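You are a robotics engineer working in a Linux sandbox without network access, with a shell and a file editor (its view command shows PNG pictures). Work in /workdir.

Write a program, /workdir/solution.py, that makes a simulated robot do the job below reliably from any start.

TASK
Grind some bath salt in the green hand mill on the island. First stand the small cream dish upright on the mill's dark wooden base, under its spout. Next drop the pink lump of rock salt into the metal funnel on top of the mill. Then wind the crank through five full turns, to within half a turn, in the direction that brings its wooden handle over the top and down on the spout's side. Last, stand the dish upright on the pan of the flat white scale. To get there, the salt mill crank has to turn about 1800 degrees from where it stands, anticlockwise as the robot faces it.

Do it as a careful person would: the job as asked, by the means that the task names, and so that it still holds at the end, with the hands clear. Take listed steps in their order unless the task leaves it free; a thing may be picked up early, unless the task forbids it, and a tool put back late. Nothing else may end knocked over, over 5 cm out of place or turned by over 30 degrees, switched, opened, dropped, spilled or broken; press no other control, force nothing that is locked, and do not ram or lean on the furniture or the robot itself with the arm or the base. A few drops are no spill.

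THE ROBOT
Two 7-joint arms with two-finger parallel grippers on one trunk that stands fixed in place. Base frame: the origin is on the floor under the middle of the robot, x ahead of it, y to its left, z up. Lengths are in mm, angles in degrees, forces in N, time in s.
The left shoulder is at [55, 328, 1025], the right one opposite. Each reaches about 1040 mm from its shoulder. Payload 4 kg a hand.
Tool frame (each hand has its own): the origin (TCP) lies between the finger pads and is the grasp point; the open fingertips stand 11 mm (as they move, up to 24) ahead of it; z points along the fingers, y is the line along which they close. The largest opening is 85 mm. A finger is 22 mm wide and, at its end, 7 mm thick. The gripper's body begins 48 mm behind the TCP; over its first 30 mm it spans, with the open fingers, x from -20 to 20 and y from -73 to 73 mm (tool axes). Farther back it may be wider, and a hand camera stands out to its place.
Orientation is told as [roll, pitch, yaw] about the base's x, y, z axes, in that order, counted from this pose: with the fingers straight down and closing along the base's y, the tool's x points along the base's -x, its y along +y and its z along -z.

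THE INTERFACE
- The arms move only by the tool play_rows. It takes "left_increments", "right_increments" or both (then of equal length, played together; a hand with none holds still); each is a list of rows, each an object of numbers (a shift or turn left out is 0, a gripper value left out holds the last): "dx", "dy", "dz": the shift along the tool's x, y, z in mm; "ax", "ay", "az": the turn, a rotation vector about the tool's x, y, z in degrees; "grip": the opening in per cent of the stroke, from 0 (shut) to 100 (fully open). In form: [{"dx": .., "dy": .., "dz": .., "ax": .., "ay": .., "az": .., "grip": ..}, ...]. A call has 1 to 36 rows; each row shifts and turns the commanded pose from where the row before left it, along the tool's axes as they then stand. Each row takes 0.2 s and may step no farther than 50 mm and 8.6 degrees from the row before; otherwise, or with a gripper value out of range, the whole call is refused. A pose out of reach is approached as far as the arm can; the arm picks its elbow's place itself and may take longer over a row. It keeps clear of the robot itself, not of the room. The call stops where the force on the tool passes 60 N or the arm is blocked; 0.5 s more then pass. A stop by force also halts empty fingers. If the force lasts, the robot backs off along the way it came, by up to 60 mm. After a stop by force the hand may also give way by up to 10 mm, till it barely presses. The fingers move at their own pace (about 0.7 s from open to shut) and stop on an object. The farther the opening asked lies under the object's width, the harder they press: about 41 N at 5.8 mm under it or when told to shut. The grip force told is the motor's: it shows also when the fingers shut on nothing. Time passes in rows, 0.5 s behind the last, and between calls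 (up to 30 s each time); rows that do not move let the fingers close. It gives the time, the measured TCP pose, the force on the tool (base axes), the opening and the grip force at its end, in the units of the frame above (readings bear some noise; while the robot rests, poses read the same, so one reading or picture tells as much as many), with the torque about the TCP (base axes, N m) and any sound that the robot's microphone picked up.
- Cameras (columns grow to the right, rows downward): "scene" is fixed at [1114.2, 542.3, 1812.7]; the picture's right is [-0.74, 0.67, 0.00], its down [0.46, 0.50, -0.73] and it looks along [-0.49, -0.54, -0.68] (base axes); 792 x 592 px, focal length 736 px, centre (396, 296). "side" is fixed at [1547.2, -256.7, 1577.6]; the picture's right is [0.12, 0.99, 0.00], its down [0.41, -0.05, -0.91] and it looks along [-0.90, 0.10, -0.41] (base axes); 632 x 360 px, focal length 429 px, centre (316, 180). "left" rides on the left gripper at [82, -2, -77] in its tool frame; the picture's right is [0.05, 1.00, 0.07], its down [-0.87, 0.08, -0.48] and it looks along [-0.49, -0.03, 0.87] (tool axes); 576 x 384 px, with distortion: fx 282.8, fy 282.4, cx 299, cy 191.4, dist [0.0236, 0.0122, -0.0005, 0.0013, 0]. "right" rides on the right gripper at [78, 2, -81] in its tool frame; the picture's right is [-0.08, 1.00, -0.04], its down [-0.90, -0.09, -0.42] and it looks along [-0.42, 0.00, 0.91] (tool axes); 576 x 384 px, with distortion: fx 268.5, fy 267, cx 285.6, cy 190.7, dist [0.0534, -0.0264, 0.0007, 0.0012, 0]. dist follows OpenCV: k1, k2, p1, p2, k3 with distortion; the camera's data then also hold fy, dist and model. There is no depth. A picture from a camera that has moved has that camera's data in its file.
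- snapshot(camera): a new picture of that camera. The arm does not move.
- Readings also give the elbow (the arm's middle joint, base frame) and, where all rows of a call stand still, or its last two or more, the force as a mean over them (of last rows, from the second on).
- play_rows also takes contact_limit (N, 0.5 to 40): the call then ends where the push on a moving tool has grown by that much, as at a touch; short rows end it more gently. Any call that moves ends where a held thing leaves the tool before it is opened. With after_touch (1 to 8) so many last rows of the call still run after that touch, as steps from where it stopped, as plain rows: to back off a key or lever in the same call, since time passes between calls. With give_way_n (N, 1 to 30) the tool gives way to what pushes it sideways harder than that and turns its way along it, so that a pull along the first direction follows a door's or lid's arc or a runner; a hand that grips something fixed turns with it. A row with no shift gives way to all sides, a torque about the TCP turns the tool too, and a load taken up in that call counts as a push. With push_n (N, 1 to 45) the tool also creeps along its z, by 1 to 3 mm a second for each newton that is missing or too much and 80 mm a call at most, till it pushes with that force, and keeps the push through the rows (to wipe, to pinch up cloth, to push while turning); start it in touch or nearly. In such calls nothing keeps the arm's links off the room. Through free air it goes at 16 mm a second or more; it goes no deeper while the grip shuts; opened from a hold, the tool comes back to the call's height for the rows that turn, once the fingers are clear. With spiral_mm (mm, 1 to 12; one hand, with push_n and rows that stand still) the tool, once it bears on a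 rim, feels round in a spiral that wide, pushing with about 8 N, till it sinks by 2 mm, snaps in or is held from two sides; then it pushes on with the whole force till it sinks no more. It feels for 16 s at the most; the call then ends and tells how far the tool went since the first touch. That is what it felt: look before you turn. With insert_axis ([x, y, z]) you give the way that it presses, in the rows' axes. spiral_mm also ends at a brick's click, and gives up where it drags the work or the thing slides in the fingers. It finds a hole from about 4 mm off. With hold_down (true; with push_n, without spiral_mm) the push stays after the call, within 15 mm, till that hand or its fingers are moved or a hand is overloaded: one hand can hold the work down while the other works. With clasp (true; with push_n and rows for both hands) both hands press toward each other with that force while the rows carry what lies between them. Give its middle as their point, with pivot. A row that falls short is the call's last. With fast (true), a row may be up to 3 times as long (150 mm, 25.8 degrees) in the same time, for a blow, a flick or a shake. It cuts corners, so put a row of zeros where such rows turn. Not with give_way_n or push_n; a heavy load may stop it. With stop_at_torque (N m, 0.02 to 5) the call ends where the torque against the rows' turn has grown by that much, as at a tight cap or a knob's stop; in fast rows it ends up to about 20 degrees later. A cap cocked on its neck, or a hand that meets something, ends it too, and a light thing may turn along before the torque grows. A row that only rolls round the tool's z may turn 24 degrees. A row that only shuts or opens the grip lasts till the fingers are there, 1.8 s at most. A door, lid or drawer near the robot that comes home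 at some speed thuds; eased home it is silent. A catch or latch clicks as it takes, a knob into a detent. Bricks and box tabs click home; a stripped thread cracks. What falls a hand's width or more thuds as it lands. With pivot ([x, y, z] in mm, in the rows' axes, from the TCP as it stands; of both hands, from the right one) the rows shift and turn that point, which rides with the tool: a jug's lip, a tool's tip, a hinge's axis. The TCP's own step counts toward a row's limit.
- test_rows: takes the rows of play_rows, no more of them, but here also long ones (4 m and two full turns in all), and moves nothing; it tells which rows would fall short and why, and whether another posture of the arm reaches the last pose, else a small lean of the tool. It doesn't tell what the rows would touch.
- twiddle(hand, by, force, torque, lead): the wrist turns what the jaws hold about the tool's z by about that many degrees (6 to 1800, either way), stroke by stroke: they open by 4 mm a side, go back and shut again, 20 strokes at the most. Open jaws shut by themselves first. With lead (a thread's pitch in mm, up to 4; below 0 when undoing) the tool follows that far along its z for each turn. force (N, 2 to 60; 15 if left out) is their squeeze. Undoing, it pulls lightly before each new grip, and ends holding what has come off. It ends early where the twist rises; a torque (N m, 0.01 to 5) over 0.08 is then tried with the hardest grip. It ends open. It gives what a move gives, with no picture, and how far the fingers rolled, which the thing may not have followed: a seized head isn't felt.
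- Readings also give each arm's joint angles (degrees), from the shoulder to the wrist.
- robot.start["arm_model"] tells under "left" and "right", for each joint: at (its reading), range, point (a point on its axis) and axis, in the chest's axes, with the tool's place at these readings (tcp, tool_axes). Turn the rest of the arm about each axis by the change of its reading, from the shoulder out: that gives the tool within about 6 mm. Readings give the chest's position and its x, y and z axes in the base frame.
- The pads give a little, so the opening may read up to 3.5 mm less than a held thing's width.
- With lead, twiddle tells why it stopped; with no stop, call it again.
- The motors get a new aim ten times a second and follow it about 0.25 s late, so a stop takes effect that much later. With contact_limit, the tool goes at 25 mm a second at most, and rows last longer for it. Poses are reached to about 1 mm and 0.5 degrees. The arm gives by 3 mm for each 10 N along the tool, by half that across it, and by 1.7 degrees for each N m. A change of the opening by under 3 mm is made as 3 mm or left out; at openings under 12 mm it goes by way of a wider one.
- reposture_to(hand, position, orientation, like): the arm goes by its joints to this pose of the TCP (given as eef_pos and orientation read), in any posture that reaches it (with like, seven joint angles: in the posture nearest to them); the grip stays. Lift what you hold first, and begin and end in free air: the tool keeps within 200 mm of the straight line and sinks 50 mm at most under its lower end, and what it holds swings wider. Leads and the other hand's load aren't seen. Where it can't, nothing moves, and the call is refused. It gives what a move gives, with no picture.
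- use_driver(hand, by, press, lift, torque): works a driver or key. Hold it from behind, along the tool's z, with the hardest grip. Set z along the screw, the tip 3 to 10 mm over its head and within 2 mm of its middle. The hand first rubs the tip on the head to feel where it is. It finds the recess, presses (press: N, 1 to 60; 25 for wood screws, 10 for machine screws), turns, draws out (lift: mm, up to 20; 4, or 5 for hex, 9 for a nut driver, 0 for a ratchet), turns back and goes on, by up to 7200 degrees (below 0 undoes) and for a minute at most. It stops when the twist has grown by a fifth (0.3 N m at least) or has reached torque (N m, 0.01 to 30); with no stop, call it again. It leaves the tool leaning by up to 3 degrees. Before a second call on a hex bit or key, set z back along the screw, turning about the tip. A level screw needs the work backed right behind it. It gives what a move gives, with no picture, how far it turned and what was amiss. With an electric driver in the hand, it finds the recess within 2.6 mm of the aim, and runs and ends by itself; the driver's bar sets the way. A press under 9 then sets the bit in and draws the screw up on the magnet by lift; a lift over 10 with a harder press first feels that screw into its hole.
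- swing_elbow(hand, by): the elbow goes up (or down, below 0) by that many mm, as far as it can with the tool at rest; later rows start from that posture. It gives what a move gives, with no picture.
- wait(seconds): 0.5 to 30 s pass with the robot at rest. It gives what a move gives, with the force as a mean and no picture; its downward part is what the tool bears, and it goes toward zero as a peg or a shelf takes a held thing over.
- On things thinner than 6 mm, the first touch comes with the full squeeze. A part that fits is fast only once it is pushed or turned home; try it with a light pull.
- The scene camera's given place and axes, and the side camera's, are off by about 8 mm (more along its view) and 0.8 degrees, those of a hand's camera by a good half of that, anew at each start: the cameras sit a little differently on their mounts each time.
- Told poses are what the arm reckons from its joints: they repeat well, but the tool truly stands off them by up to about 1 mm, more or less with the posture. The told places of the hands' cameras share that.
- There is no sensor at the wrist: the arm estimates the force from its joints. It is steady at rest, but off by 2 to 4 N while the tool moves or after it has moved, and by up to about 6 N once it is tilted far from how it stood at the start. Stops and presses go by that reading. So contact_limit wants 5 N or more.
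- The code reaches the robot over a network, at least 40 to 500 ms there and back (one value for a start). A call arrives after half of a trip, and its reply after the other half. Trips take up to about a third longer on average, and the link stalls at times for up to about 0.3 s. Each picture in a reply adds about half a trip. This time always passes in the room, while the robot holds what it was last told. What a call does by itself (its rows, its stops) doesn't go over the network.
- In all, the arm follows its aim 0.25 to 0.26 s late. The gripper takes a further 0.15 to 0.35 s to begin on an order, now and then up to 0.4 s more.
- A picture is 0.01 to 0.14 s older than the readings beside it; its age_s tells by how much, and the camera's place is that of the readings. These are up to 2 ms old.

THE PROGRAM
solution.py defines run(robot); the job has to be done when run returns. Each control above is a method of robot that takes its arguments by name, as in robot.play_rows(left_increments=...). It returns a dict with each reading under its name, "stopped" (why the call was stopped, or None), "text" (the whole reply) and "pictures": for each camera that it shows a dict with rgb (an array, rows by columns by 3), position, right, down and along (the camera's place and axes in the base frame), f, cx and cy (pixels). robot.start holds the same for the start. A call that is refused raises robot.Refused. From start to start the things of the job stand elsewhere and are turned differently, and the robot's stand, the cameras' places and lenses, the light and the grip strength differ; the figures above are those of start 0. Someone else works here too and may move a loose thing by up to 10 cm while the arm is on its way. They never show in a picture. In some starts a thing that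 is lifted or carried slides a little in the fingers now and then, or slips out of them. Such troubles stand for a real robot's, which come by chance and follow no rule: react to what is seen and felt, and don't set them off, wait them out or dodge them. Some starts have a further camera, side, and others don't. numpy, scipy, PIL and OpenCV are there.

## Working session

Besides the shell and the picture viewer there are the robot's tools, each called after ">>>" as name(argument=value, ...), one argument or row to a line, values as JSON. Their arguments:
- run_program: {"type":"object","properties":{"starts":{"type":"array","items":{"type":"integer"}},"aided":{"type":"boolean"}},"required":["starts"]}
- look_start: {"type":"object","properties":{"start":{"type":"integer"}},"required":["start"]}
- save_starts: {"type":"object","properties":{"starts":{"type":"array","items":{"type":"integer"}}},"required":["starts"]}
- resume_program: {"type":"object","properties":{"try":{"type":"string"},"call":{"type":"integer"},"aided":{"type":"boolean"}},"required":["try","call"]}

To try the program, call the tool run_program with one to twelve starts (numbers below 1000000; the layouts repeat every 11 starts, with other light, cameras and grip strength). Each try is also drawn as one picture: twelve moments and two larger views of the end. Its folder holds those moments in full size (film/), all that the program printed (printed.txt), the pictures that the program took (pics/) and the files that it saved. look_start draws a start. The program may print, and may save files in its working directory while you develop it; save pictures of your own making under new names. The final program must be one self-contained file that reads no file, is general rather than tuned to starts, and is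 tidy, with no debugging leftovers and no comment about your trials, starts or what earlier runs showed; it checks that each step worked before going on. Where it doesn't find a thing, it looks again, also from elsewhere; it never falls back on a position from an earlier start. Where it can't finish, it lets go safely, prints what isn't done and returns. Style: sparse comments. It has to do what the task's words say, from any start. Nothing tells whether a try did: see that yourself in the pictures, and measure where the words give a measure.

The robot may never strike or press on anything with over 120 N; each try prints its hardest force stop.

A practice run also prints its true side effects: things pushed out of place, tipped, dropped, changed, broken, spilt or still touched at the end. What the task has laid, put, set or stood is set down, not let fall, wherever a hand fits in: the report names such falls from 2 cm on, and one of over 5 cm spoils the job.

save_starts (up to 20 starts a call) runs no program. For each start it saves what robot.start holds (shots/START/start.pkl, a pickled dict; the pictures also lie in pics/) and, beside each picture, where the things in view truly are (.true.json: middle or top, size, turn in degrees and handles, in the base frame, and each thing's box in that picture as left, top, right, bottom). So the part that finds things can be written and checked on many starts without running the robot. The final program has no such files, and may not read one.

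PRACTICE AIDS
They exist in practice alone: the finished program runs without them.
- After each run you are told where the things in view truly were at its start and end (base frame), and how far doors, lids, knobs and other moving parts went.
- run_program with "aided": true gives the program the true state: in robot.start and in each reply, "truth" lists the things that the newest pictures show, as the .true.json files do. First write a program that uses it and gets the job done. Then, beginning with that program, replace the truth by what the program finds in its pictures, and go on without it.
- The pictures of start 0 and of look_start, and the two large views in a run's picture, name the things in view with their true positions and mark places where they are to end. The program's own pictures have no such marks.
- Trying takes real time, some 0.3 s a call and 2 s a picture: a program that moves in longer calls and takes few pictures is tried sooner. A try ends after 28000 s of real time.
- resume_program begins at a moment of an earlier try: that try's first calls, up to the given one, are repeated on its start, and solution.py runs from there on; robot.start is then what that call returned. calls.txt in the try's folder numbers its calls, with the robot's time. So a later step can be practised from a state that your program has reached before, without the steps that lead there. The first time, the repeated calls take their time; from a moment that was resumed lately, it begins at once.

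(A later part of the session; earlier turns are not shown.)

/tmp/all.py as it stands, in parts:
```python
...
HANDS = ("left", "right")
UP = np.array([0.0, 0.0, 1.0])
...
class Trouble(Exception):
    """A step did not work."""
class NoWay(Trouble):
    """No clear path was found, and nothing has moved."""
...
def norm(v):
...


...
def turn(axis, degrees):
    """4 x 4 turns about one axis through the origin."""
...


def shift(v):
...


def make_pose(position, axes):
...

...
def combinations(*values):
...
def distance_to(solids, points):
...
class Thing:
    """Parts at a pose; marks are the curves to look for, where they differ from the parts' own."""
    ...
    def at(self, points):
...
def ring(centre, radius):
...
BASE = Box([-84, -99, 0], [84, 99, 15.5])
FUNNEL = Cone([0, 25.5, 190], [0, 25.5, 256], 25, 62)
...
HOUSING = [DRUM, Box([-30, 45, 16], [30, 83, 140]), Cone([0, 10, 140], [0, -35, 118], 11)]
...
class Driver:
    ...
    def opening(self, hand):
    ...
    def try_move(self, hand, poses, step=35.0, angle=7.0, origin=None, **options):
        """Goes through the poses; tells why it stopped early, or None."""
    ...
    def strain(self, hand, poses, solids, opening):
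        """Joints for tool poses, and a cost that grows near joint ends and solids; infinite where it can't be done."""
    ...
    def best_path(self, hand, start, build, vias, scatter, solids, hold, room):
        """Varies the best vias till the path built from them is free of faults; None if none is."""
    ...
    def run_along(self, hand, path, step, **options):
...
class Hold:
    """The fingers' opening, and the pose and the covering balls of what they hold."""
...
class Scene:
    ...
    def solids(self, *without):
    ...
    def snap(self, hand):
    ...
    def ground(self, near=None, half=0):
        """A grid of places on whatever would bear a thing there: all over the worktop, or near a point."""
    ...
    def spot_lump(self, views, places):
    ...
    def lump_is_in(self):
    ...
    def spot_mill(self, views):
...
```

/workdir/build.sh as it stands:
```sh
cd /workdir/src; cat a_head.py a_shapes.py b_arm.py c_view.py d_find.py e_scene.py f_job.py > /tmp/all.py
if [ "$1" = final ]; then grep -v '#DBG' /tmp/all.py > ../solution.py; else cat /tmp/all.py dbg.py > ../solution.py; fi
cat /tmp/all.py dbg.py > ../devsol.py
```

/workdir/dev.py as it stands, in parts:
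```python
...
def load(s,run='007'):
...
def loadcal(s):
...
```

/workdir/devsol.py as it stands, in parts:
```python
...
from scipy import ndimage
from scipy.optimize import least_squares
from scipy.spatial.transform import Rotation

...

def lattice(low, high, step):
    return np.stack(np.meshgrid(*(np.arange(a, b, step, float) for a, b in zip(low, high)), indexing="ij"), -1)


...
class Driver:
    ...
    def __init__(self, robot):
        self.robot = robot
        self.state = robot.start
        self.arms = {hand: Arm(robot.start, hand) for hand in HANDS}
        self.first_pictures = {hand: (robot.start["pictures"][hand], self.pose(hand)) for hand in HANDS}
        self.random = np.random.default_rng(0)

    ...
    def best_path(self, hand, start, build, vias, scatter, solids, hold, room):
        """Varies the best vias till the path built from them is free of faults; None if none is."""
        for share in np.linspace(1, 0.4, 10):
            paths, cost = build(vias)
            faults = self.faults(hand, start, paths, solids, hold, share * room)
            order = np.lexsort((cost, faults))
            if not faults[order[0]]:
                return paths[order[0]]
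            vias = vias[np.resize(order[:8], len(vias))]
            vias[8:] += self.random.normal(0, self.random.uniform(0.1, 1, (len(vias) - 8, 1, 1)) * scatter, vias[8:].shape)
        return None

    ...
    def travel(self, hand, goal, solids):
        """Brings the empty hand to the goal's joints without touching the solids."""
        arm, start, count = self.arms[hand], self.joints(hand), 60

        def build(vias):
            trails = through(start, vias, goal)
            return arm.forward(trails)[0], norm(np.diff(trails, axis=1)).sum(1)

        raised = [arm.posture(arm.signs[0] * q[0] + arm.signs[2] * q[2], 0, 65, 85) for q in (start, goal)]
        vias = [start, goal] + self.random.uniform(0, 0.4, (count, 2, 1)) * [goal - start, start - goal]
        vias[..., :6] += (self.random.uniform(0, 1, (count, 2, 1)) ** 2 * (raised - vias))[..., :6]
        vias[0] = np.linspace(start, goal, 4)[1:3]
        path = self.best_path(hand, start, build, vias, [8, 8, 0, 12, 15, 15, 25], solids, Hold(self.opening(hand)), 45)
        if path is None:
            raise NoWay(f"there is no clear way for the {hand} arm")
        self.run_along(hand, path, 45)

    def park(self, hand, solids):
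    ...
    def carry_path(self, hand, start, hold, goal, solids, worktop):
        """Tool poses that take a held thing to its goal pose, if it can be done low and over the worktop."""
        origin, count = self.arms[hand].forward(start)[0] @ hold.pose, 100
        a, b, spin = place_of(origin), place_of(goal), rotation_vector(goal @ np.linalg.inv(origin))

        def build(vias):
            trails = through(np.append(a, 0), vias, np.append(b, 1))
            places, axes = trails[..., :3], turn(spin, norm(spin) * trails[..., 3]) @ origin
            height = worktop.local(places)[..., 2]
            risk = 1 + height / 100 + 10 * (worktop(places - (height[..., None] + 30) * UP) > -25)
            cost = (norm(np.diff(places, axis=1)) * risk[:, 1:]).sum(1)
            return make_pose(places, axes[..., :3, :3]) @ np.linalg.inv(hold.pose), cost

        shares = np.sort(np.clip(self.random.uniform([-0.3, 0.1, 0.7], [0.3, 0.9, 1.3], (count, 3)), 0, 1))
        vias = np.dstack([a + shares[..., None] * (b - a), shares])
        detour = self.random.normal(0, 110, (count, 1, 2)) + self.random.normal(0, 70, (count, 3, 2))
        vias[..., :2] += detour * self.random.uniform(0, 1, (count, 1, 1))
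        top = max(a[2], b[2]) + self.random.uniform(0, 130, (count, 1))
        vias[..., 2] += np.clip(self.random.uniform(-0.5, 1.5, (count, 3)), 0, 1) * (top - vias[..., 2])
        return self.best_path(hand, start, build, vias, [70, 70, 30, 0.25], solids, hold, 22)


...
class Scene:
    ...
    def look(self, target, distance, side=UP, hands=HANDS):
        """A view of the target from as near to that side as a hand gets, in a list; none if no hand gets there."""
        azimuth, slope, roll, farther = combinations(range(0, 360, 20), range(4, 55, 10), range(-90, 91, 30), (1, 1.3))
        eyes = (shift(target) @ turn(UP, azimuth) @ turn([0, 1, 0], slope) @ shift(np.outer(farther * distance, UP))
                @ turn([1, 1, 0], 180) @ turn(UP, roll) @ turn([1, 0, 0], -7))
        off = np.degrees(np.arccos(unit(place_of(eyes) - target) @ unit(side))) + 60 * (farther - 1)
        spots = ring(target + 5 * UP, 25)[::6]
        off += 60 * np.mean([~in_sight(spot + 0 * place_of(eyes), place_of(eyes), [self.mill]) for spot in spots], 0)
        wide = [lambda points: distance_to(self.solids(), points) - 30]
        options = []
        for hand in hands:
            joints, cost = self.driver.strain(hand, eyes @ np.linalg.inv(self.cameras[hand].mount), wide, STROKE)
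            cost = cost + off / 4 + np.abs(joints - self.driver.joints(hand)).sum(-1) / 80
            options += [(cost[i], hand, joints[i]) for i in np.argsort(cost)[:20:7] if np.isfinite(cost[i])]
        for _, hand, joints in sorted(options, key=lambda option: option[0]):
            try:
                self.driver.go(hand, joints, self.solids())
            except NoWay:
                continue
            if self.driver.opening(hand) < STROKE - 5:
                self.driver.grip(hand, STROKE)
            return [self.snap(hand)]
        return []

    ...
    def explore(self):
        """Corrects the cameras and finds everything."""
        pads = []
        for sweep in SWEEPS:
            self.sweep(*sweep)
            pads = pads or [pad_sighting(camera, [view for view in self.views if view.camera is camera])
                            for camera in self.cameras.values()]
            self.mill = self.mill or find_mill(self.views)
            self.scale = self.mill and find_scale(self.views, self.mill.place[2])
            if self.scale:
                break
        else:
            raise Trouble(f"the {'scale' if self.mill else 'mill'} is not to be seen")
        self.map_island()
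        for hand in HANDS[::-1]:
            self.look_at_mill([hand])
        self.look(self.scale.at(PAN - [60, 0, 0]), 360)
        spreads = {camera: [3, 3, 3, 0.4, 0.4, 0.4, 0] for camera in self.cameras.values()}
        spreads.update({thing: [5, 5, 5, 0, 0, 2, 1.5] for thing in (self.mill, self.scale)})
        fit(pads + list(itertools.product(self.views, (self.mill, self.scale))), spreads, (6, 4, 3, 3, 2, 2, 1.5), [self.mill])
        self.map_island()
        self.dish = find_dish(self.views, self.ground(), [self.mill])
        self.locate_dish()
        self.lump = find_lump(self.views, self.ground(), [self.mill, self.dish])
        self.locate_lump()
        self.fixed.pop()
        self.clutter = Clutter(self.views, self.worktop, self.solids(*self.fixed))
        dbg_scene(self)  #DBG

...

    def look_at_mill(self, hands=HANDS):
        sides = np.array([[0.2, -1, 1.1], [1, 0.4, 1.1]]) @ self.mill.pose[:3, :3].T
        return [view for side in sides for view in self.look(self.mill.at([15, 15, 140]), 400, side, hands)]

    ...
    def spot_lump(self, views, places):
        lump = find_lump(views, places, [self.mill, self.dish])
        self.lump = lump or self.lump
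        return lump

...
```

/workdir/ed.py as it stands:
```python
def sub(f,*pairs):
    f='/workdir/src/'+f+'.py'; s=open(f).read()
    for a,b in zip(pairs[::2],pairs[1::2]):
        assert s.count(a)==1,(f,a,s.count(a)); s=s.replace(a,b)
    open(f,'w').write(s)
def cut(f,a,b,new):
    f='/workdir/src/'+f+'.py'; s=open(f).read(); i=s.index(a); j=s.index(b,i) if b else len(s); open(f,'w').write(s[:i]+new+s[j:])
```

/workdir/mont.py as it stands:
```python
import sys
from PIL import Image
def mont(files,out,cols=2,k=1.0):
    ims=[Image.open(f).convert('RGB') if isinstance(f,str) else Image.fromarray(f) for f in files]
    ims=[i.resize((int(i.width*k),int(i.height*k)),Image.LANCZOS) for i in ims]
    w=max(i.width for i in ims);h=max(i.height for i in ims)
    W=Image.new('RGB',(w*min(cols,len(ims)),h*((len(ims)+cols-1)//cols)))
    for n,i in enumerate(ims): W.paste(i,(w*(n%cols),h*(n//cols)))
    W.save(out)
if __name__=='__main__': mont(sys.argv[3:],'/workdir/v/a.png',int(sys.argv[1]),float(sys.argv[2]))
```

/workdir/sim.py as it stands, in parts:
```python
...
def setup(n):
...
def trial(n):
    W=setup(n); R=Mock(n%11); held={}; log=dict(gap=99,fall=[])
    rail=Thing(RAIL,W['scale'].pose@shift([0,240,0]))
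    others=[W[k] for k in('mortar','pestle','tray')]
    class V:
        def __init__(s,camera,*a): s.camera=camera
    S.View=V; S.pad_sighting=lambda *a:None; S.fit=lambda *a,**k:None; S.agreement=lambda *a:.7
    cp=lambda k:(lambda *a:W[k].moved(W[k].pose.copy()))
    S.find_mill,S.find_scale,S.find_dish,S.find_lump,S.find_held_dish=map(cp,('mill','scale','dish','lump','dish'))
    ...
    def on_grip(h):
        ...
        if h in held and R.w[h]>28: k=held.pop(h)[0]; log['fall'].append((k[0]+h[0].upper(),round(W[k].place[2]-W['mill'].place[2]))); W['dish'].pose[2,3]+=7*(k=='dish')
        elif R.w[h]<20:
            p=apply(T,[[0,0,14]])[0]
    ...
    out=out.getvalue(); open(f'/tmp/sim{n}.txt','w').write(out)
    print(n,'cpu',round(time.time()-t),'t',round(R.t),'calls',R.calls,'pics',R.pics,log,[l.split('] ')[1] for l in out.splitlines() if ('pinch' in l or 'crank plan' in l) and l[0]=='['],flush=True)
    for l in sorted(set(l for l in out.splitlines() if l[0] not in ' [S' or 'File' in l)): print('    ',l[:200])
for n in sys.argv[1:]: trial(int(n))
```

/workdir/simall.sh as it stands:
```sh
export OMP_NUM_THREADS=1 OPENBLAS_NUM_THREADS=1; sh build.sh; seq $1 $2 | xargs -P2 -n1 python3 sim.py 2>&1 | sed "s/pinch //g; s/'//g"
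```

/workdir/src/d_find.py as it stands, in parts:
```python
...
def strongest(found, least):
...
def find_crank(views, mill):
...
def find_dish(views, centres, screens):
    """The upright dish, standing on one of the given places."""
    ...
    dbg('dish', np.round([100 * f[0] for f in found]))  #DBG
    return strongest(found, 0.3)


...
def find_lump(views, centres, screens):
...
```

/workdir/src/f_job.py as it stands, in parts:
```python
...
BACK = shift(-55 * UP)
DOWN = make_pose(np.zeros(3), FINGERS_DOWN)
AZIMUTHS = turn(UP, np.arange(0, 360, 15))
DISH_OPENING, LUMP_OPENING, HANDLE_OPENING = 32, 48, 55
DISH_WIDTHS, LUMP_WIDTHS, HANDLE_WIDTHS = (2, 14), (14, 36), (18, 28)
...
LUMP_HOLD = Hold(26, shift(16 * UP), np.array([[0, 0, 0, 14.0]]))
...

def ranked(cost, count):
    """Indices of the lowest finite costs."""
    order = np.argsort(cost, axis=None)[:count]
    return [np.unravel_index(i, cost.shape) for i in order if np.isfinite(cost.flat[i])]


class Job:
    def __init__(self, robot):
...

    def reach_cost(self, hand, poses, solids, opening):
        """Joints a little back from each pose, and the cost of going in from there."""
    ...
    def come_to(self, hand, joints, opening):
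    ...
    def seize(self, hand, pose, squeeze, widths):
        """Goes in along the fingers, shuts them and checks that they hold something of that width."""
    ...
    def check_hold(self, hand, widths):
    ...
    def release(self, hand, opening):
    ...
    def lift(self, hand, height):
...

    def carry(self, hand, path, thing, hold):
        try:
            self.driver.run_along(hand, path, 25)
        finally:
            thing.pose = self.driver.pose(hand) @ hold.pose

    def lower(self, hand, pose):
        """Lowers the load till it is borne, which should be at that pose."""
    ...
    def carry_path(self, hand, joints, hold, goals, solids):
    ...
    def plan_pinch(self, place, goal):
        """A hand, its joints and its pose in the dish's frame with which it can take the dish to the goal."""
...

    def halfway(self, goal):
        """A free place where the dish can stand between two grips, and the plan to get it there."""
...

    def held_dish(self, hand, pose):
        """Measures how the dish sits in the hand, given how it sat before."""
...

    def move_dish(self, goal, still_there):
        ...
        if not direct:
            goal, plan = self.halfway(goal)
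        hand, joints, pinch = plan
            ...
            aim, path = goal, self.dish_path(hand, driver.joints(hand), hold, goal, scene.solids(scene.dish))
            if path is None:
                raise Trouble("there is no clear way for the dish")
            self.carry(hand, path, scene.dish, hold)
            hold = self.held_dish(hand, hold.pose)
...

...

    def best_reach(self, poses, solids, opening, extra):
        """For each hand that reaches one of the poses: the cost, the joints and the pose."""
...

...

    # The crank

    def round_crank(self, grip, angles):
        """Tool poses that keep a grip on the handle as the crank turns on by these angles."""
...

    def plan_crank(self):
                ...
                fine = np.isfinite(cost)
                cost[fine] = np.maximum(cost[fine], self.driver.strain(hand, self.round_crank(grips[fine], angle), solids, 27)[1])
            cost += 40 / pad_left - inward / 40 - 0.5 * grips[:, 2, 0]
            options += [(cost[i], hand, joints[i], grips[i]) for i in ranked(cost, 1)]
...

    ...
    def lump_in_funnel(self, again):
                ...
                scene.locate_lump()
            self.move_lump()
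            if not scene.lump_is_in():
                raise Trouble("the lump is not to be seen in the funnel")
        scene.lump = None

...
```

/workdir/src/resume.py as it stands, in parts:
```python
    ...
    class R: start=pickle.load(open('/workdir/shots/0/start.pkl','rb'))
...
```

```bash
cd /workdir && cat > tr.py <<'E'
import pickle,os
if not os.path.exists('/workdir/v/truths.pkl'):
    pickle.dump([pickle.load(open(f'/workdir/runs/007_start{22+l}/shots.pkl','rb'))[1] for l in range(11)],open('/workdir/v/truths.pkl','wb'))
def alltruth(l): return pickle.load(open('/workdir/v/truths.pkl','rb'))[l%11]
E
export OMP_NUM_THREADS=1 OPENBLAS_NUM_THREADS=1; python3 t14.py 33 34 35 37 | sed 's/array//g; s/  */ /g'
```

```text
33 run: mill [ 1.2 0.3 0.8 0. 0. -0.1] 0.999 scale [-0.2 -1.5 1.4] [([-3.8, -0.4, -3.4, 0.1, 0.1, 0.2]), ([ 2. , -0.1, -1.7, -0.4, -0.2, 0.4])]
 agree [('r', np.float64(0.59)), ('r', np.float64(0.66)), ('l', np.float64(0.62)), ('l', np.float64(0.64))]
 truth fit [([-2.9, -0.5, -3.6, 0.2, -0.1, 0.3]), ([ 2. , -1.7, -0.3, -0.4, -0.2, 0.5])] [np.float64(0.59), np.float64(0.67), np.float64(0.61), np.float64(0.63)]
 explore x2 [ 1.5 0.4 1. 0. 0. -0.1] 0.999 [-0.3 -2.2 2.4] [([-4.1, -0.3, -3.5, 0.1, 0.1, 0.2]), ([ 2.2, -0.1, -1.8, -0.4, -0.2, 0.4])]
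 all [ 1.2 0.3 0.8 0. 0. -0.2] 0.999 [-0.3 -1.8 2. ] [([-3.9, -0.2, -3.6, 0.1, 0.1, 0.3]), ([ 2.2, -0.1, -1.8, -0.4, -0.2, 0.4])]
34 run: mill [ 1.9 -1. 2.1 0. 0. -0.5] 0.997 scale [-0.3 -2.8 1.4] [([-2.7, 1.8, -5.6, 0.5, 0.4, 0. ]), ([ -4.8, -1.6, -11.9, 0.1, -0. , 0.4])]
 agree [('r', np.float64(0.6)), ('r', np.float64(0.62)), ('l', np.float64(0.55)), ('l', np.float64(0.55))]
 truth fit [([-3.4, 2.7, -5.5, 0.8, 0.3, -0.1]), ([ -5.1, -2.4, -10.8, 0.2, 0. , 0.3])] [np.float64(0.56), np.float64(0.61), np.float64(0.56), np.float64(0.56)]
 explore x2 [ 1.7 -0.7 2.1 0. 0. -0.5] 0.996 [-0.3 -2.5 1.3] [([-2.9, 1.5, -5.2, 0.5, 0.4, -0. ]), ([ -4.8, -2.2, -11.9, 0.1, -0. , 0.4])]
 all [-0.1 -0.3 0.2 0. 0. -0.3] 1.0 [-0.3 -1.3 0.3] [([-2.6, 1.6, -5.6, 0.6, 0.3, -0.1]), ([ -4.8, -2. , -12. , 0.2, -0. , 0.3])]
35 run: mill [ 0.7 0.2 1.2 0. 0. -0.5] 0.998 scale [-0.8 -2. 3.4] [([ 0.3, -3.8, 7.1, -0.2, -0.3, 0.3]), ([-1.8, -6.2, -3.1, 0.3, 0.1, -0.1])]
 agree [('r', np.float64(0.63)), ('r', np.float64(0.56)), ('l', np.float64(0.6)), ('l', np.float64(0.56))]
 truth fit [([ 1. , -4.9, 7.2, -0.4, -0.4, 0.2]), ([-2.1, -7.2, -2.1, 0.3, 0.1, -0.2])] [np.float64(0.62), np.float64(0.55), np.float64(0.61), np.float64(0.55)]
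 explore x2 [ 0.2 0.6 0.8 0. 0. -0.5] 0.999 [-0. -1.7 2.6] [([ 0.6, -3.5, 6.9, -0.1, -0.4, 0.3]), ([-1.4, -6.6, -3.3, 0.3, 0.1, -0.1])]
 all [ 0.3 -0.3 0.9 0. 0. -0.4] 0.998 [-0.3 -1.6 2.4] [([ 0.7, -3.7, 7.1, -0.2, -0.4, 0.4]), ([-1.5, -6.7, -3.4, 0.3, 0. , -0.2])]
37 run: mill [-0.5 -0.8 0.6 0. 0. -0.1] 0.996 scale [ 0.6 -2.6 1.1] [([ 0.8, 3.5, -0.6, 0.1, -0.2, -0.2]), ([ 0.8, 0.2, -4.3, -0.3, -0.1, -0.4])]
 agree [('r', np.float64(0.54)), ('r', np.float64(0.51)), ('l', np.float64(0.59)), ('l', np.float64(0.54))]
 truth fit [([ 2.2, 3.8, 0.2, 0.2, -0.5, -0.3]), ([-0.8, -2.5, -4.9, -0.4, 0. , -0.5])] [np.float64(0.64), np.float64(0.54), np.float64(0.62), np.float64(0.58)]
 explore x2 [ 1.1 -1.9 1.2 0. 0. -0. ] 0.993 [ 0.1 -2.3 0.4] [([ 0.6, 2.8, -0.2, -0. , -0.2, -0.3]), ([ 0.2, 0.1, -4.1, -0.3, -0.1, -0.5])]
 all [ 0.1 -0.7 0.3 0. 0. 0.1] 0.996 [-0.3 -1.4 -0.5] [([ 1. , 3.4, -0.1, 0. , -0.4, -0.3]), ([ 0.2, 0.2, -4. , -0.2, -0.1, -0.5])]
```

```bash
cd /workdir && grep -v '^   ' /tmp/sim3.txt | head -30 | cut -c1-250 | grep -v stroke | tr '\n' ';'; python3 - <<'E'
from dev import *
cams,V,T=loadcal(25)
mont([V[i].raw for i in (3,4,6)],'v/a.png',3,.8)
E
```

```text
[0] STEP survey 0;SCENE mill [ 699. -356.  891.] 148.0 1.0; SCENE crank [ 677.8 -389.9 1043. ] 148.0 1.0; SCENE dish [ 542. -506.  891.] 0.0 1.0; SCENE lump [ 452. -553.  901.] 0.0 1.0; SCENE scale [ 302. -957.  891.] -129.0 1.0; SCENE worktop [  488.5 -1108.    891. ;[3] STEP dish_under_spout 0;[19] pinch right 15.9 lean 61;[20] pinch right 5.5 lean 19;[20] lowered [ 0.1 -0.  -7. ] None;[55] pinch right 17.0 lean 61;[55] pinch right 5.7 lean 19;[56] lowered [ 0.   0.1 -7. ] None;[62] pinch right 17.0 lean 61;Trouble: there is no clear way for the dish.;[65] STEP dish_under_spout 1;[95] pinch left 24.2 lean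 61;[95] pinch right 4.2 lean 12;[96] lowered [ 0.  -0.  -7.1] None;[109] pinch right 21.4 lean 61;Trouble: there is no clear way for the dish.;[112] STEP dish_under_spout 2;[153] pinch left 26.2 lean 61;[153] pinch right 4.8 lean 12;[154] lowered [ 0.  -0.  -6.9] None;[167] pinch right 21.3 lean 61;[170] lowered [ 0. -0. -7.] None;[170] STEP lump_in_funnel 0;[172] STEP five_turns 0;[172] wound 0.0;[173] crank plan left [(4.0, 50.0, 60.0, 0.0, 12.0, 6.0)];[173] crank plan right [(3.9, 50.0, 45.0, 0.0, 12.0, 6.0)];
```

View /workdir/v/a.png

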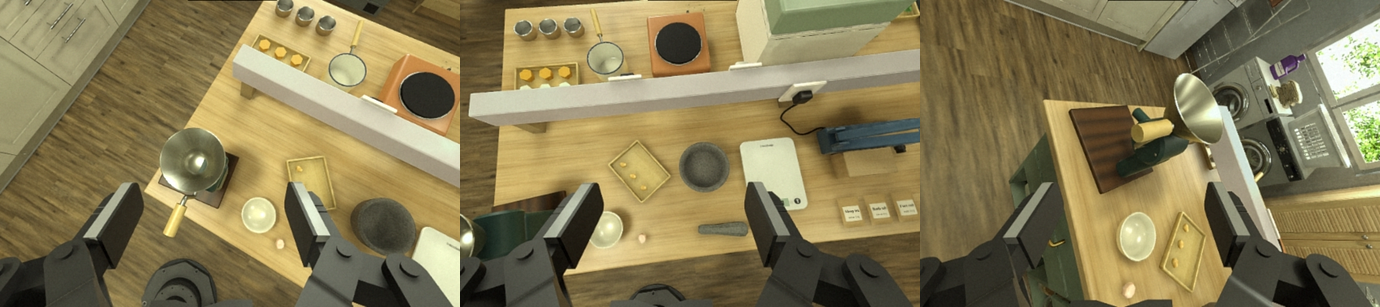

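```bash
cd /workdir && python3 - <<'E'
from ed import *
sub('e_scene','''        self.dish = find_dish(self.views, self.ground(), [self.mill])
''','''        self.crank = find_crank(self.views[-5:], self.mill) or self.crank
        self.dish = find_dish(self.views, self.ground(), [self.mill])
''',
'find_lump(self.views, self.ground(), [self.mill, self.dish])','find_lump(self.views, self.ground(), [self.mill, self.crank, self.dish])',
'find_lump(views, places, [self.mill, self.dish])','find_lump(views, places, [self.mill, self.crank, self.dish])')
sub('d_find','return strongest(found, 0.3)','return strongest(found, 0.42)')
sub('b_arm','''        """Varies the best vias till the path built from them is free of faults; None if none is."""
''','''        """Varies the best vias till the path built from them is free of faults; gives it and them, or None."""
''','''                return paths[order[0]]
''','''                return paths[order[0]], vias[order[0]]
''',
'''        path = self.best_path(hand, start, build, vias, [8, 8, 0, 12, 15, 15, 25], solids, Hold(self.opening(hand)), 45)
        if path is None:
            raise NoWay(f"there is no clear way for the {hand} arm")
        self.run_along(hand, path, 45)
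''','''        found = self.best_path(hand, start, build, vias, [8, 8, 0, 12, 15, 15, 25], solids, Hold(self.opening(hand)), 45)
        if not found:
            raise NoWay(f"there is no clear way for the {hand} arm")
        self.run_along(hand, found[0], 45)
''',
'''        return self.best_path(hand, start, build, vias, [70, 70, 30, 0.25], solids, hold, 22)
''','''        vias[:len(self.proven_vias)] = self.proven_vias
        found = self.best_path(hand, start, build, vias, [70, 70, 30, 0.25], solids, hold, 22)
        if not found:
            return None
        self.proven_vias = np.array([found[1], *self.proven_vias[:5]])
        return found[0]
''',
'''        self.random = np''','''        self.proven_vias = np.zeros((0, 3, 4))
        self.random = np''')
cut('f_job','    def best_reach(','    # The crank','''    def best_reaches(self, hand, poses, solids, opening, extra):
        """The cost, the joints and the pose of those poses that suit the hand best."""
        joints, cost = self.reach_cost(hand, poses, solids, opening)
        return [((cost + extra)[i], joints[i], poses[i]) for i in ranked(cost + extra, 60)]

    def lump_picks(self, hand):
        azimuth, lean = combinations(range(0, 360, 15), range(-30, 31, 10))
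        poses = (shift(self.scene.lump.place + np.outer(np.abs(lean) / 10, UP)) @ turn(UP, azimuth)
                 @ turn([0, 1, 0], lean) @ DOWN @ shift(-17 * UP))
        return self.best_reaches(hand, poses, self.scene.solids(self.scene.lump), LUMP_OPENING, np.abs(lean) / 5)

    def around_funnel(self):
        scene = self.scene
        return scene.solids(scene.lump, scene.mill) + [Thing([BASE, funnel_wall, *HOUSING], scene.mill.pose, size=scene.mill.size)]

    def lump_drops(self, hand):
        azimuth, lean, roll, height = combinations(range(0, 360, 30), range(5, 56, 10), range(-90, 91, 45), (-28, -18, -8))
        poses = (shift(self.scene.mill.at(FUNNEL.b + np.outer(height, UP))) @ turn(UP, azimuth) @ turn([0, 1, 0], lean)
                 @ DOWN @ turn(UP, roll) @ np.linalg.inv(LUMP_HOLD.pose))
        return self.best_reaches(hand, poses, self.around_funnel(), DROP_OPENING, lean / 15 + height / 2)

    def bring_over_funnel(self, hand):
        driver, scene = self.driver, self.scene
        aim = scene.lump.place
        while norm(scene.mill.at(FUNNEL.b) - aim) > 6:
            aim, joints = scene.mill.at(FUNNEL.b), driver.joints(hand)
            drops = sorted(self.lump_drops(hand), key=lambda drop: drop[0] + np.abs(drop[1] - joints).max() / 60)
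            ends = [pose @ BACK @ LUMP_HOLD.pose for _, _, pose in drops[:12:3]]
            self.carry(hand, self.carry_path(hand, joints, LUMP_HOLD, ends, self.around_funnel()), scene.lump, LUMP_HOLD)
            scene.spot_mill([scene.snap(hand)])
            self.check_hold(hand, LUMP_WIDTHS)

    def move_lump(self):
        driver, scene = self.driver, self.scene
        planned = scene.lump.place
        options = [(cost + drop[0], hand, joints, pose) for hand in HANDS
                   for cost, joints, pose in self.lump_picks(hand)[:1] for drop in self.lump_drops(hand)[:1]]
        if not options:
            raise Trouble("neither hand can take the lump to the funnel")
        _, hand, joints, pose = min(options, key=lambda option: option[0])
        views = self.come_to(hand, joints, LUMP_OPENING)
        if not scene.spot_lump(views, scene.ground(planned, 130)) or norm(scene.lump.place - planned) > 10:
            raise Trouble("the lump is no longer where it was")
        self.seize(hand, shift(scene.lump.place - planned) @ pose, 10, LUMP_WIDTHS)
        self.lift(hand, 30)
        self.check_hold(hand, LUMP_WIDTHS)
        self.bring_over_funnel(hand)
        driver.try_move(hand, [driver.pose(hand) @ np.linalg.inv(BACK)], 5, contact_limit=8)
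        self.release(hand, DROP_OPENING)

''')
sub('f_job','DISH_OPENING, LUMP_OPENING, HANDLE_OPENING = 32, 48, 55','DISH_OPENING, LUMP_OPENING, DROP_OPENING, HANDLE_OPENING = 32, 48, 38, 55',
'''    def carry(self, hand, path, thing, hold):
''','''    def carry(self, hand, path, thing, hold):
        if path is None:
            raise NoWay("there is no clear way for the load")
''','''            if path is None:
                raise Trouble("there is no clear way for the dish")
''','')
s=open('sim.py').read()
s=s.replace("if ('pinch' in l or 'crank plan' in l) and l[0]=='[']","if 'pinch' in l and l[0]=='[']").replace("if l[0] not in ' [S' or 'File' in l","if l[0] not in ' [SD' or 'File' in l")
s=s.replace("elif R.w[h]<20:","elif R.w[h]<20:").replace("'t',round(R.t),'calls',R.calls,'pics',R.pics,","")
open('sim.py','w').write(s)
E
(time sh simall.sh 0 34) 2>&1 | sed 's/\.0//g; s/fall: //; s/ lean//g'
```

```text
1 cpu 10 {gap: 5.3, [(dL, 9), (lL, 237), (dL, 11)]} [left 7.3 32, left 10 46]
0 cpu 13 {gap: 6.9, [(dL, 9), (lL, 224), (dR, 11)]} [left 7.1 32, right 10.7 46]
     Trouble: the right arm stopped (out of reach).
2 cpu 9 {gap: 5, [(dR, 9), (lR, 227), (dR, 11)]} [right 7.9 32, right 8.5 32]
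3 cpu 11 {gap: 7.4, [(dR, 9), (lR, 227), (dR, 11)]} [right 8.6 32, right 9.1 32]
4 cpu 9 {gap: 6.9, [(dL, 9), (lL, 227), (dR, 11)]} [left 6.8 32, right 11.2 46]
5 cpu 8 {gap: 5.6, [(dR, 9), (lR, 237), (dR, 11)]} [right 7.5 32, right 8.3 32]
6 cpu 11 {gap: 5.3, [(dL, 9), (lL, 224), (dR, 11)]} [left 8.7 46, right 13.3 61]
7 cpu 10 {gap: 7.4, [(dL, 9), (lL, 227), (dR, 11)]} [left 7.7 32, right 9 32]
8 cpu 12 {gap: 7.3, [(dL, 9), (lL, 226), (dR, 11)]} [left 6.9 32, right 12.9 61]
9 cpu 11 {gap: 7, [(dL, 9), (lR, 247), (dR, 11)]} [left 9.1 46, right 10.5 46]
10 cpu 10 {gap: 7, [(dL, 9), (lL, 227), (dL, 11)]} [left 7.2 32, left 10.3 46]
11 cpu 11 {gap: 5.5, [(dL, 9), (lR, 236), (dR, 11)]} [left 7.2 32, right 10.5 46]
12 cpu 10 {gap: 5.6, [(dL, 9), (lL, 237), (dL, 11)]} [left 7.3 32, left 11.7 46]
13 cpu 9 {gap: 5.1, [(dR, 9), (lR, 227), (dR, 11)]} [right 8.1 32, right 8.9 32]
14 cpu 11 {gap: 7.3, [(dR, 9), (lR, 227), (dR, 11)]} [right 9.1 32, right 8.5 32]
15 cpu 16 {gap: 4.8, [(dL, 9), (lL, 237), (dL, 11)]} [left 6.9 32, left 10.2 46]
16 cpu 10 {gap: 5.6, [(dR, 9), (lR, 237), (dR, 11)]} [right 7.7 32, right 8.1 32]
     Trouble: the right arm stopped (out of reach).
18 cpu 10 {gap: 7.3, [(dR, 9), (lL, 227), (dR, 11)]} [right 7.9 32, right 8.2 32]
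17 cpu 11 {gap: 5.4, [(dL, 9), (lL, 224), (dR, 11)]} [left 8.6 32, right 12.6 46]
20 cpu 11 {gap: 7, [(dL, 9), (lR, 247), (dR, 11)]} [left 9 46, right 10.1 46]
19 cpu 12 {gap: 7.3, [(dL, 9), (lL, 227), (dR, 11)]} [left 7.8 32, right 14 61]
21 cpu 10 {gap: 7, [(dL, 9), (lL, 227), (dL, 11)]} [left 7.2 32, left 9.8 46]
22 cpu 9 {gap: 7.8, [(dL, 9)]} [left 6.9 32]
     Not done: dropping the lump into the funnel; winding the crank through five turns; standing the dish on the scale.
     Trouble: neither hand can take the lump to the funnel.
24 cpu 9 {gap: 5.2, [(dR, 9), (lR, 227), (dR, 11)]} [right 7.7 32, right 7.9 32]
23 cpu 10 {gap: 5.4, [(dL, 9), (lL, 227), (dL, 11)]} [left 7.4 32, left 9.9 46]
26 cpu 9 {gap: 5.3, [(dL, 9), (lL, 227), (dL, 11)]} [left 6.6 32, left 10 46]
25 cpu 11 {gap: 7.3, [(dR, 9), (lR, 227), (dR, 11)]} [right 9.6 32, right 9 32]
27 cpu 8 {gap: 5.6, [(dR, 9), (lR, 237), (dR, 11)]} [right 7.6 32, right 9.2 32]
28 cpu 10 {gap: 1.7, [(dL, 9), (lR, 245), (dR, 11)]} [left 9.9 46, right 13.6 61]
29 cpu 10 {gap: 7.2, [(dL, 9), (lL, 226), (dR, 11)]} [left 7.9 32, right 8.9 32]
30 cpu 12 {gap: 5.3, [(dL, 9), (lL, 226), (dR, 11)]} [left 7 32, right 13.6 61]
31 cpu 12 {gap: 7, [(dL, 9), (lR, 247), (dR, 11)]} [left 8 32, right 10.1 46]
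     Trouble: the right arm stopped (out of reach).
32 cpu 10 {gap: 6.9, [(dL, 9), (lL, 227), (dL, 11)]} [left 7.3 32, left 10.6 46]
33 cpu 12 {gap: 6.9, [(dL, 9), (lL, 224), (dR, 11)]} [left 7.1 32, right 9.9 46]
34 cpu 11 {gap: 5.4, [(dL, 9), (lL, 237), (dL, 11)]} [left 7.7 32, left 9.8 46]

real	3m11.107s
user	6m7.699s
sys	0m9.527s
```

```bash
cd /workdir && for n in 0 16 31; do grep -B5 -A2 'Trouble' /tmp/sim$n.txt | cut -c1-170 | sed 's/F \[0, 0, 0\]//'; echo; done; grep -m1 SCENE /tmp/sim22.txt; sed -n '/class Mock/,/if __name/p' mock.py
```

```text
[6]    give [-0.1  0.   0.1]
   305.9 R 2 [542.1, 76.5, 1113.5] F [0.0, 0.0, 0.0] w 21.6 0.1 q [102, 34, 84, 100, 123, -30, -171]  
[6]    stroke 1390 145 0
   307.2 R 3 [542.1, 76.5, 1113.5] F [0.0, 0.0, 0.0] w 25.599999999999998 0.1 q [102, 34, 84, 100, 123, -30, -171]  
   309.3 R 7 [528.1, 137.3, 1141.1] F [0.0, 0.0, 0.0] w 25.599999999999998 0.1 q [103, 51, 101, 89, 111, -51, -175]  {'right hand out of reach, approached': 'x'}
Trouble: the right arm stopped (out of reach).
   310.6 R 3 [528.1, 137.3, 1141.1] F [0.0, 0.0, 0.0] w 51.59999999999999 0.1 q [103, 51, 101, 89, 111, -51, -175]  
   312.3 R 5 [489.1, 118.9, 1175.3] F [0.0, 0.0, 0.0] w 51.59999999999999 0.1 q [108, 51, 112, 90, 111, -58, -175]  

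[5]    give [-0.1  0.1 -0. ]
   208.4 R 2 [719.2, -248.2, 1138.9] F [0.0, 0.0, 0.0] w 21.6 0.0 q [-13, 17, -19, 101, -76, 6, -16]  
[5]    stroke 385 145 0
   209.7 R 3 [719.2, -248.2, 1138.9] F [0.0, 0.0, 0.0] w 25.599999999999998 0.0 q [-13, 17, -19, 101, -76, 6, -16]  
   211.8 R 7 [722.9, -248.7, 1136.7] F [0.0, 0.0, 0.0] w 25.599999999999998 0.0 q [-14, 18, -20, 101, -76, 6, -15]  {'right hand out of reach, approached': 'x'}
Trouble: the right arm stopped (out of reach).
   213.1 R 3 [722.9, -248.7, 1136.7] F [0.0, 0.0, 0.0] w 51.59999999999999 0.0 q [-14, 18, -20, 101, -76, 6, -15]  
   214.8 R 5 [676.0, -261.4, 1162.5] F [0.0, 0.0, 0.0] w 51.59999999999999 0.0 q [-13, 10, -14, 106, -70, 12, -23]  

[6]    give [-0.2 -0.1 -0.1]
   209.4 R 2 [708.5, -74.1, 970.4] F [0.0, 0.0, 0.0] w 21.6 0.1 q [25, 35, -7, 102, 116, 25, -92]  
[6]    stroke 175 145 0
   210.7 R 3 [708.5, -74.1, 970.4] F [0.0, 0.0, 0.0] w 25.599999999999998 0.1 q [25, 35, -7, 102, 116, 25, -92]  
   212.8 R 7 [752.8, -152.6, 1032.7] F [0.0, 0.0, 0.0] w 25.599999999999998 0.1 q [24, 30, 9, 97, 103, 6, -76]  {'right hand out of reach, approached': 'x'}
Trouble: the right arm stopped (out of reach).
   214.1 R 3 [752.8, -152.6, 1032.7] F [0.0, 0.0, 0.0] w 51.59999999999999 0.1 q [24, 30, 9, 97, 103, 6, -76]  
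   215.8 R 5 [707.4, -157.9, 1063.3] F [0.0, 0.0, 0.0] w 51.59999999999999 0.1 q [31, 22, 15, 103, 87, 5, -61]  

SCENE mill [657.  224.6 896. ] -168.9 1.0; SCENE crank [ 664.7  185.3 1048. ] -168.9 1.0; SCENE dish [ 623.3 -100.   896. ] 0.0 1.0; SCENE lump [ 857.1 -180.6  906. ] 0.0 1.0; SCENE scale [ 813.8 -459.   896. ] -86.7 1.0; SCENE worktop [1053.4 -445.1  896. ] -86.7 1.0; [array([0., 0., 0.]), array([0., 0., 0.])] [-836. -450.  -60.]
class Mock:
    class Refused(Exception): pass
    def __init__(s,layout=0):
        s.start=pickle.load(open(f'/workdir/shots/{layout}/start.pkl','rb')); s.start['truth']=list(alltruth(layout).values())
        s.arm={h:Arm(s.start,h) for h in HANDS}; s.q={h:np.array(s.start[h+'_joint angles']) for h in HANDS}; s.w={h:85. for h in HANDS}; s.t=0; s.on_step=None; s.on_grip=None; s.calls=0; s.pics=0
    def reply(s,**kw):
        s.calls+=1
        r={k:v for k,v in s.start.items() if k not in('pictures','arm_model')}; r['pictures']={}; r['t']=round(s.t,1)
        for h in HANDS:
            T=s.arm[h].forward(s.q[h])[0]
            r[h+'_eef_pos']=np.round(T[:3,3],1).tolist(); r[h+'_orientation']=np.round(Rotation.from_matrix(T[:3,:3]@FINGERS_DOWN).as_euler('xyz',degrees=True),1).tolist()
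            r[h+'_joint angles']=np.round(s.q[h],1).tolist(); r[h+'_grip_width']=s.w[h]
        r.update(kw); return r
    def wait(s,seconds): s.t+=seconds; return s.reply()
    def snapshot(s,camera): s.pics+=1; return {'pictures':{camera:s.start['pictures'][camera]},'truth':s.start['truth']}
    def reposture_to(s,hand,position,orientation,like): s.q[hand]=np.array(like); s.t+=4; return s.reply()
    def step(s,h,T):
        arm=s.arm[h]; q,miss=arm.follow(s.q[h],T,4)
        for k in range(60):
            c=np.clip(q,arm.limits[:,0],arm.limits[:,1])
            if np.abs(c-q).max()<.3: break
            q,miss=arm.follow(c,T,1)
        if miss>3 or np.abs(c-q).max()>.6 or np.abs(q-s.q[h]).max()>60: return False
        s.q[h]=q
        if s.on_step: s.on_step(h)
        return True
    def play_rows(s,left_increments=None,right_increments=None,**kw):
        h='left' if left_increments else 'right'; rows=left_increments or right_increments
        assert 1<=len(rows)<=36
        T=s.arm[h].forward(s.q[h])[0]; s.t+=.7; extra={}
        for r in rows:
            d=np.array([r.get(k,0) for k in('dx','dy','dz')],float); a=np.array([r.get(k,0) for k in('ax','ay','az')],float)
            assert norm(d)<=50 and norm(a)<=8.6,(d,a)
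            T=T@shift(d)@turn(a,norm(a)); s.t+=.2
            if 'grip' in r:
                s.w[h]=r['grip']*.85
                if s.on_grip: s.on_grip(h)
            if not s.step(h,T): extra={h+' hand out of reach, approached':'x'}
        return s.reply(**extra)
if __name__=='__main__':
```

```bash
cd /workdir && python3 - <<'E'
from ed import *
cut('f_job','    def halfway(self','    def held_dish','''    def plan_halfway(self, goal):
        """A place where the dish can stand between two grips, and the plan to get it there."""
        for place in self.scene.free_places(self.scene.dish):
            plan = self.plan_pinch(place, goal) and self.plan_pinch(self.scene.dish.place, place)
            if plan:
                return place, plan
        raise Trouble("neither hand can take the dish there")

''')
sub('e_scene','''    def look_at_mill(''','''    def free_places(self, thing):
        """Places on the worktop with room for the thing, near to both arms."""
        places = self.ground()[::8, ::8].reshape(-1, 3)
        room = np.minimum(distance_to(self.solids(thing, self.fixed[0]), places + 12 * UP), 90)
        inland = self.worktop(places[:, None] + ring(-30 * UP, 60)).max(-1) < 0
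        stretch = np.max([norm(places - arm.shoulder) for arm in self.driver.arms.values()], 0)
        cost = np.where((room > 62) & inland & (norm(places - thing.place) > 80), stretch - 3 * room, np.inf)
        for _ in range(5):
            for i in ranked(cost, 1):
                yield places[i]
                cost[norm(places - places[i]) < 80] = np.inf

    def look_at_mill(''',
'for i in np.argsort(cost)[:20:7] if np.isfinite(cost[i])]','for i in ranked(cost, 20)[::7]]')
cut('f_job','def ranked(','class Job','')
sub('a_head','def lattice(','''def ranked(cost, count):
    """Indices of the lowest finite costs."""
    order = np.argsort(cost, axis=None)[:count]
    return [np.unravel_index(i, cost.shape) for i in order if np.isfinite(cost.flat[i])]


def lattice(''','from scipy.optimize import least_squares\n','')
sub('f_job','self.halfway(goal)','self.plan_halfway(goal)',
'''                cost[fine] = np.maximum(cost[fine], self.driver.strain(hand, self.round_crank(grips[fine], angle), solids, 27)[1])
''','''                there, strain = self.driver.strain(hand, self.round_crank(grips[fine], angle), solids, 27)
                straight_wrist = 4 * np.exp(-(there[:, 5] / 25) ** 2)
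                cost[fine] = np.maximum(cost[fine], strain + straight_wrist)
''')
cut('f_job','    def move_lump(self','    # The crank','''    def set_lump_halfway(self, hand):
        driver, scene = self.driver, self.scene
        axes = driver.pose(hand)[:3, :3]
        ends = [make_pose(place + 35 * UP, axes) for place in scene.free_places(scene.lump)]
        path = self.carry_path(hand, driver.joints(hand), LUMP_HOLD, ends, scene.solids(scene.lump))
        self.carry(hand, path, scene.lump, LUMP_HOLD)
        self.lower(hand, shift(-25 * UP) @ path[-1])

    def move_lump(self):
        """Drops the lump into the funnel, or leaves it for the other hand; tells whether it was dropped."""
        scene = self.scene
        planned = scene.lump.place
        drops = {hand: drop[0] for hand in HANDS for drop in self.lump_drops(hand)[:1]}
        options = [(cost + drops.get(hand, 100), hand, joints, pose)
                   for hand in HANDS for cost, joints, pose in self.lump_picks(hand)[:1]]
        if not (options and drops):
            raise Trouble("neither hand can take the lump to the funnel")
        _, hand, joints, pose = min(options, key=lambda option: option[0])
        views = self.come_to(hand, joints, LUMP_OPENING)
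        if not scene.spot_lump(views, scene.ground(planned, 130)) or norm(scene.lump.place - planned) > 10:
            raise Trouble("the lump is no longer where it was")
        self.seize(hand, shift(scene.lump.place - planned) @ pose, 10, LUMP_WIDTHS)
        self.lift(hand, 30)
        self.check_hold(hand, LUMP_WIDTHS)
        if hand in drops:
            self.bring_into_funnel(hand)
        else:
            self.set_lump_halfway(hand)
        self.release(hand, DROP_OPENING)
        return hand in drops

''')
sub('f_job','def bring_over_funnel','def bring_into_funnel','''            scene.spot_mill([scene.snap(hand)])
            self.check_hold(hand, LUMP_WIDTHS)
''','''            scene.spot_mill([scene.snap(hand)])
            self.check_hold(hand, LUMP_WIDTHS)
        driver.try_move(hand, [driver.pose(hand) @ np.linalg.inv(BACK)], 5, contact_limit=8)
''','''            self.move_lump()
            if not scene.lump_is_in():
                raise Trouble("the lump is not to be seen in the funnel")''','''            if not (self.move_lump() and scene.lump_is_in()):
                raise Trouble("the lump is not in the funnel yet")''')
E
sh build.sh; export OMP_NUM_THREADS=1 OPENBLAS_NUM_THREADS=1; echo 0 16 22 31 | xargs -P2 -n1 python3 sim.py; grep -h 'crank plan' /tmp/sim{0,16,31}.txt
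```

```text
16 cpu 9 {'gap': 5.6, 'fall': [('dR', 9), ('lR', 237), ('dR', 11)]} ['pinch right 7.7 lean 32', 'pinch right 8.1 lean 32']
0 cpu 10 {'gap': 7.0, 'fall': [('dL', 9), ('lL', 224), ('dR', 11)]} ['pinch left 7.1 lean 32', 'pinch right 10.7 lean 46']
22 cpu 8 {'gap': 7.8, 'fall': [('dL', 9)]} ['pinch left 6.9 lean 32']
     Not done: dropping the lump into the funnel; winding the crank through five turns; standing the dish on the scale.
     Trouble: neither hand can take the lump to the funnel.
31 cpu 10 {'gap': 7.0, 'fall': [('dL', 9), ('lR', 247), ('dR', 11)]} ['pinch left 8.0 lean 32', 'pinch right 10.1 lean 46']
[5] crank plan left [(4.0, 40.0, -30.0, 0.0, 12.0, 6.0)]
[5] crank plan right [(4.3, 50.0, 0.0, 0.0, 12.0, 6.0)]
[5] crank plan left []
[5] crank plan right [(5.5, 20.0, 75.0, 180.0, 12.0, 6.0)]
[5] crank plan left [(5.3, 40.0, 75.0, 0.0, 12.0, 6.0)]
[5] crank plan right [(4.2, 50.0, 60.0, 0.0, 12.0, 6.0)]
```

```bash
cd /workdir && sed -i 's/range(0, 360, 15), range(-30, 31, 10))/range(0, 360, 15), range(-50, 51, 10))/' src/f_job.py && sh build.sh; export OMP_NUM_THREADS=1 OPENBLAS_NUM_THREADS=1; python3 sim.py 22; python3 - <<'E'
import sys; sys.argv=['x']
from sim import *
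W=setup(22); print({k:(v.place.round(),round(float(v(W['lump'].place)))) for k,v in W.items()})
E
cat > rep.sh <<'E'
# rep.sh run : short report per start
for d in runs/$1_start*; do echo "== $d"; grep -v '^   [0-9P]' $d/printed.txt | grep -E 'Trouble|Done|Not done|held|funnel|wound|File|Error|crank plan|lowered|pinch' | grep -v STEP | sed -E 's/^\[[0-9]*\] //; s/stopped in row [0-9]+ \((left|right) hand\): //; s/the force on the tool changed.*/T/; s/; the commanded.*//; s/\.0([,)])/\1/g; s/crank plan //; s/(wound [0-9]+)\.[0-9]*/\1/; s/held ([0-9.]+) \[[^]]*\]/h \1/; s/lowered \[.* (-?[0-9.]+) ?\]/low \1/' | cut -c1-130 | tr '\n' ';' | sed 's/  */ /g' | cut -c1-${2:-900}; echo; done
E
```

```text
22 cpu 9 {'gap': 7.8, 'fall': [('dL', 9)]} ['pinch left 6.9 lean 32']
     Not done: dropping the lump into the funnel; winding the crank through five turns; standing the dish on the scale.
     Trouble: neither hand can take the lump to the funnel.
{'mill': (array([657., 225., 896.]), 339), 'dish': (array([ 623., -100.,  896.]), 163), 'lump': (array([ 857., -181.,  906.]), -10), 'scale': (array([ 814., -459.,  896.]), 190), 'mortar': (array([ 806., -279.,  896.]), 29), 'pestle': (array([ 663., -292.,  884.]), 172), 'tray': (array([860., -54., 896.]), 44)}
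```

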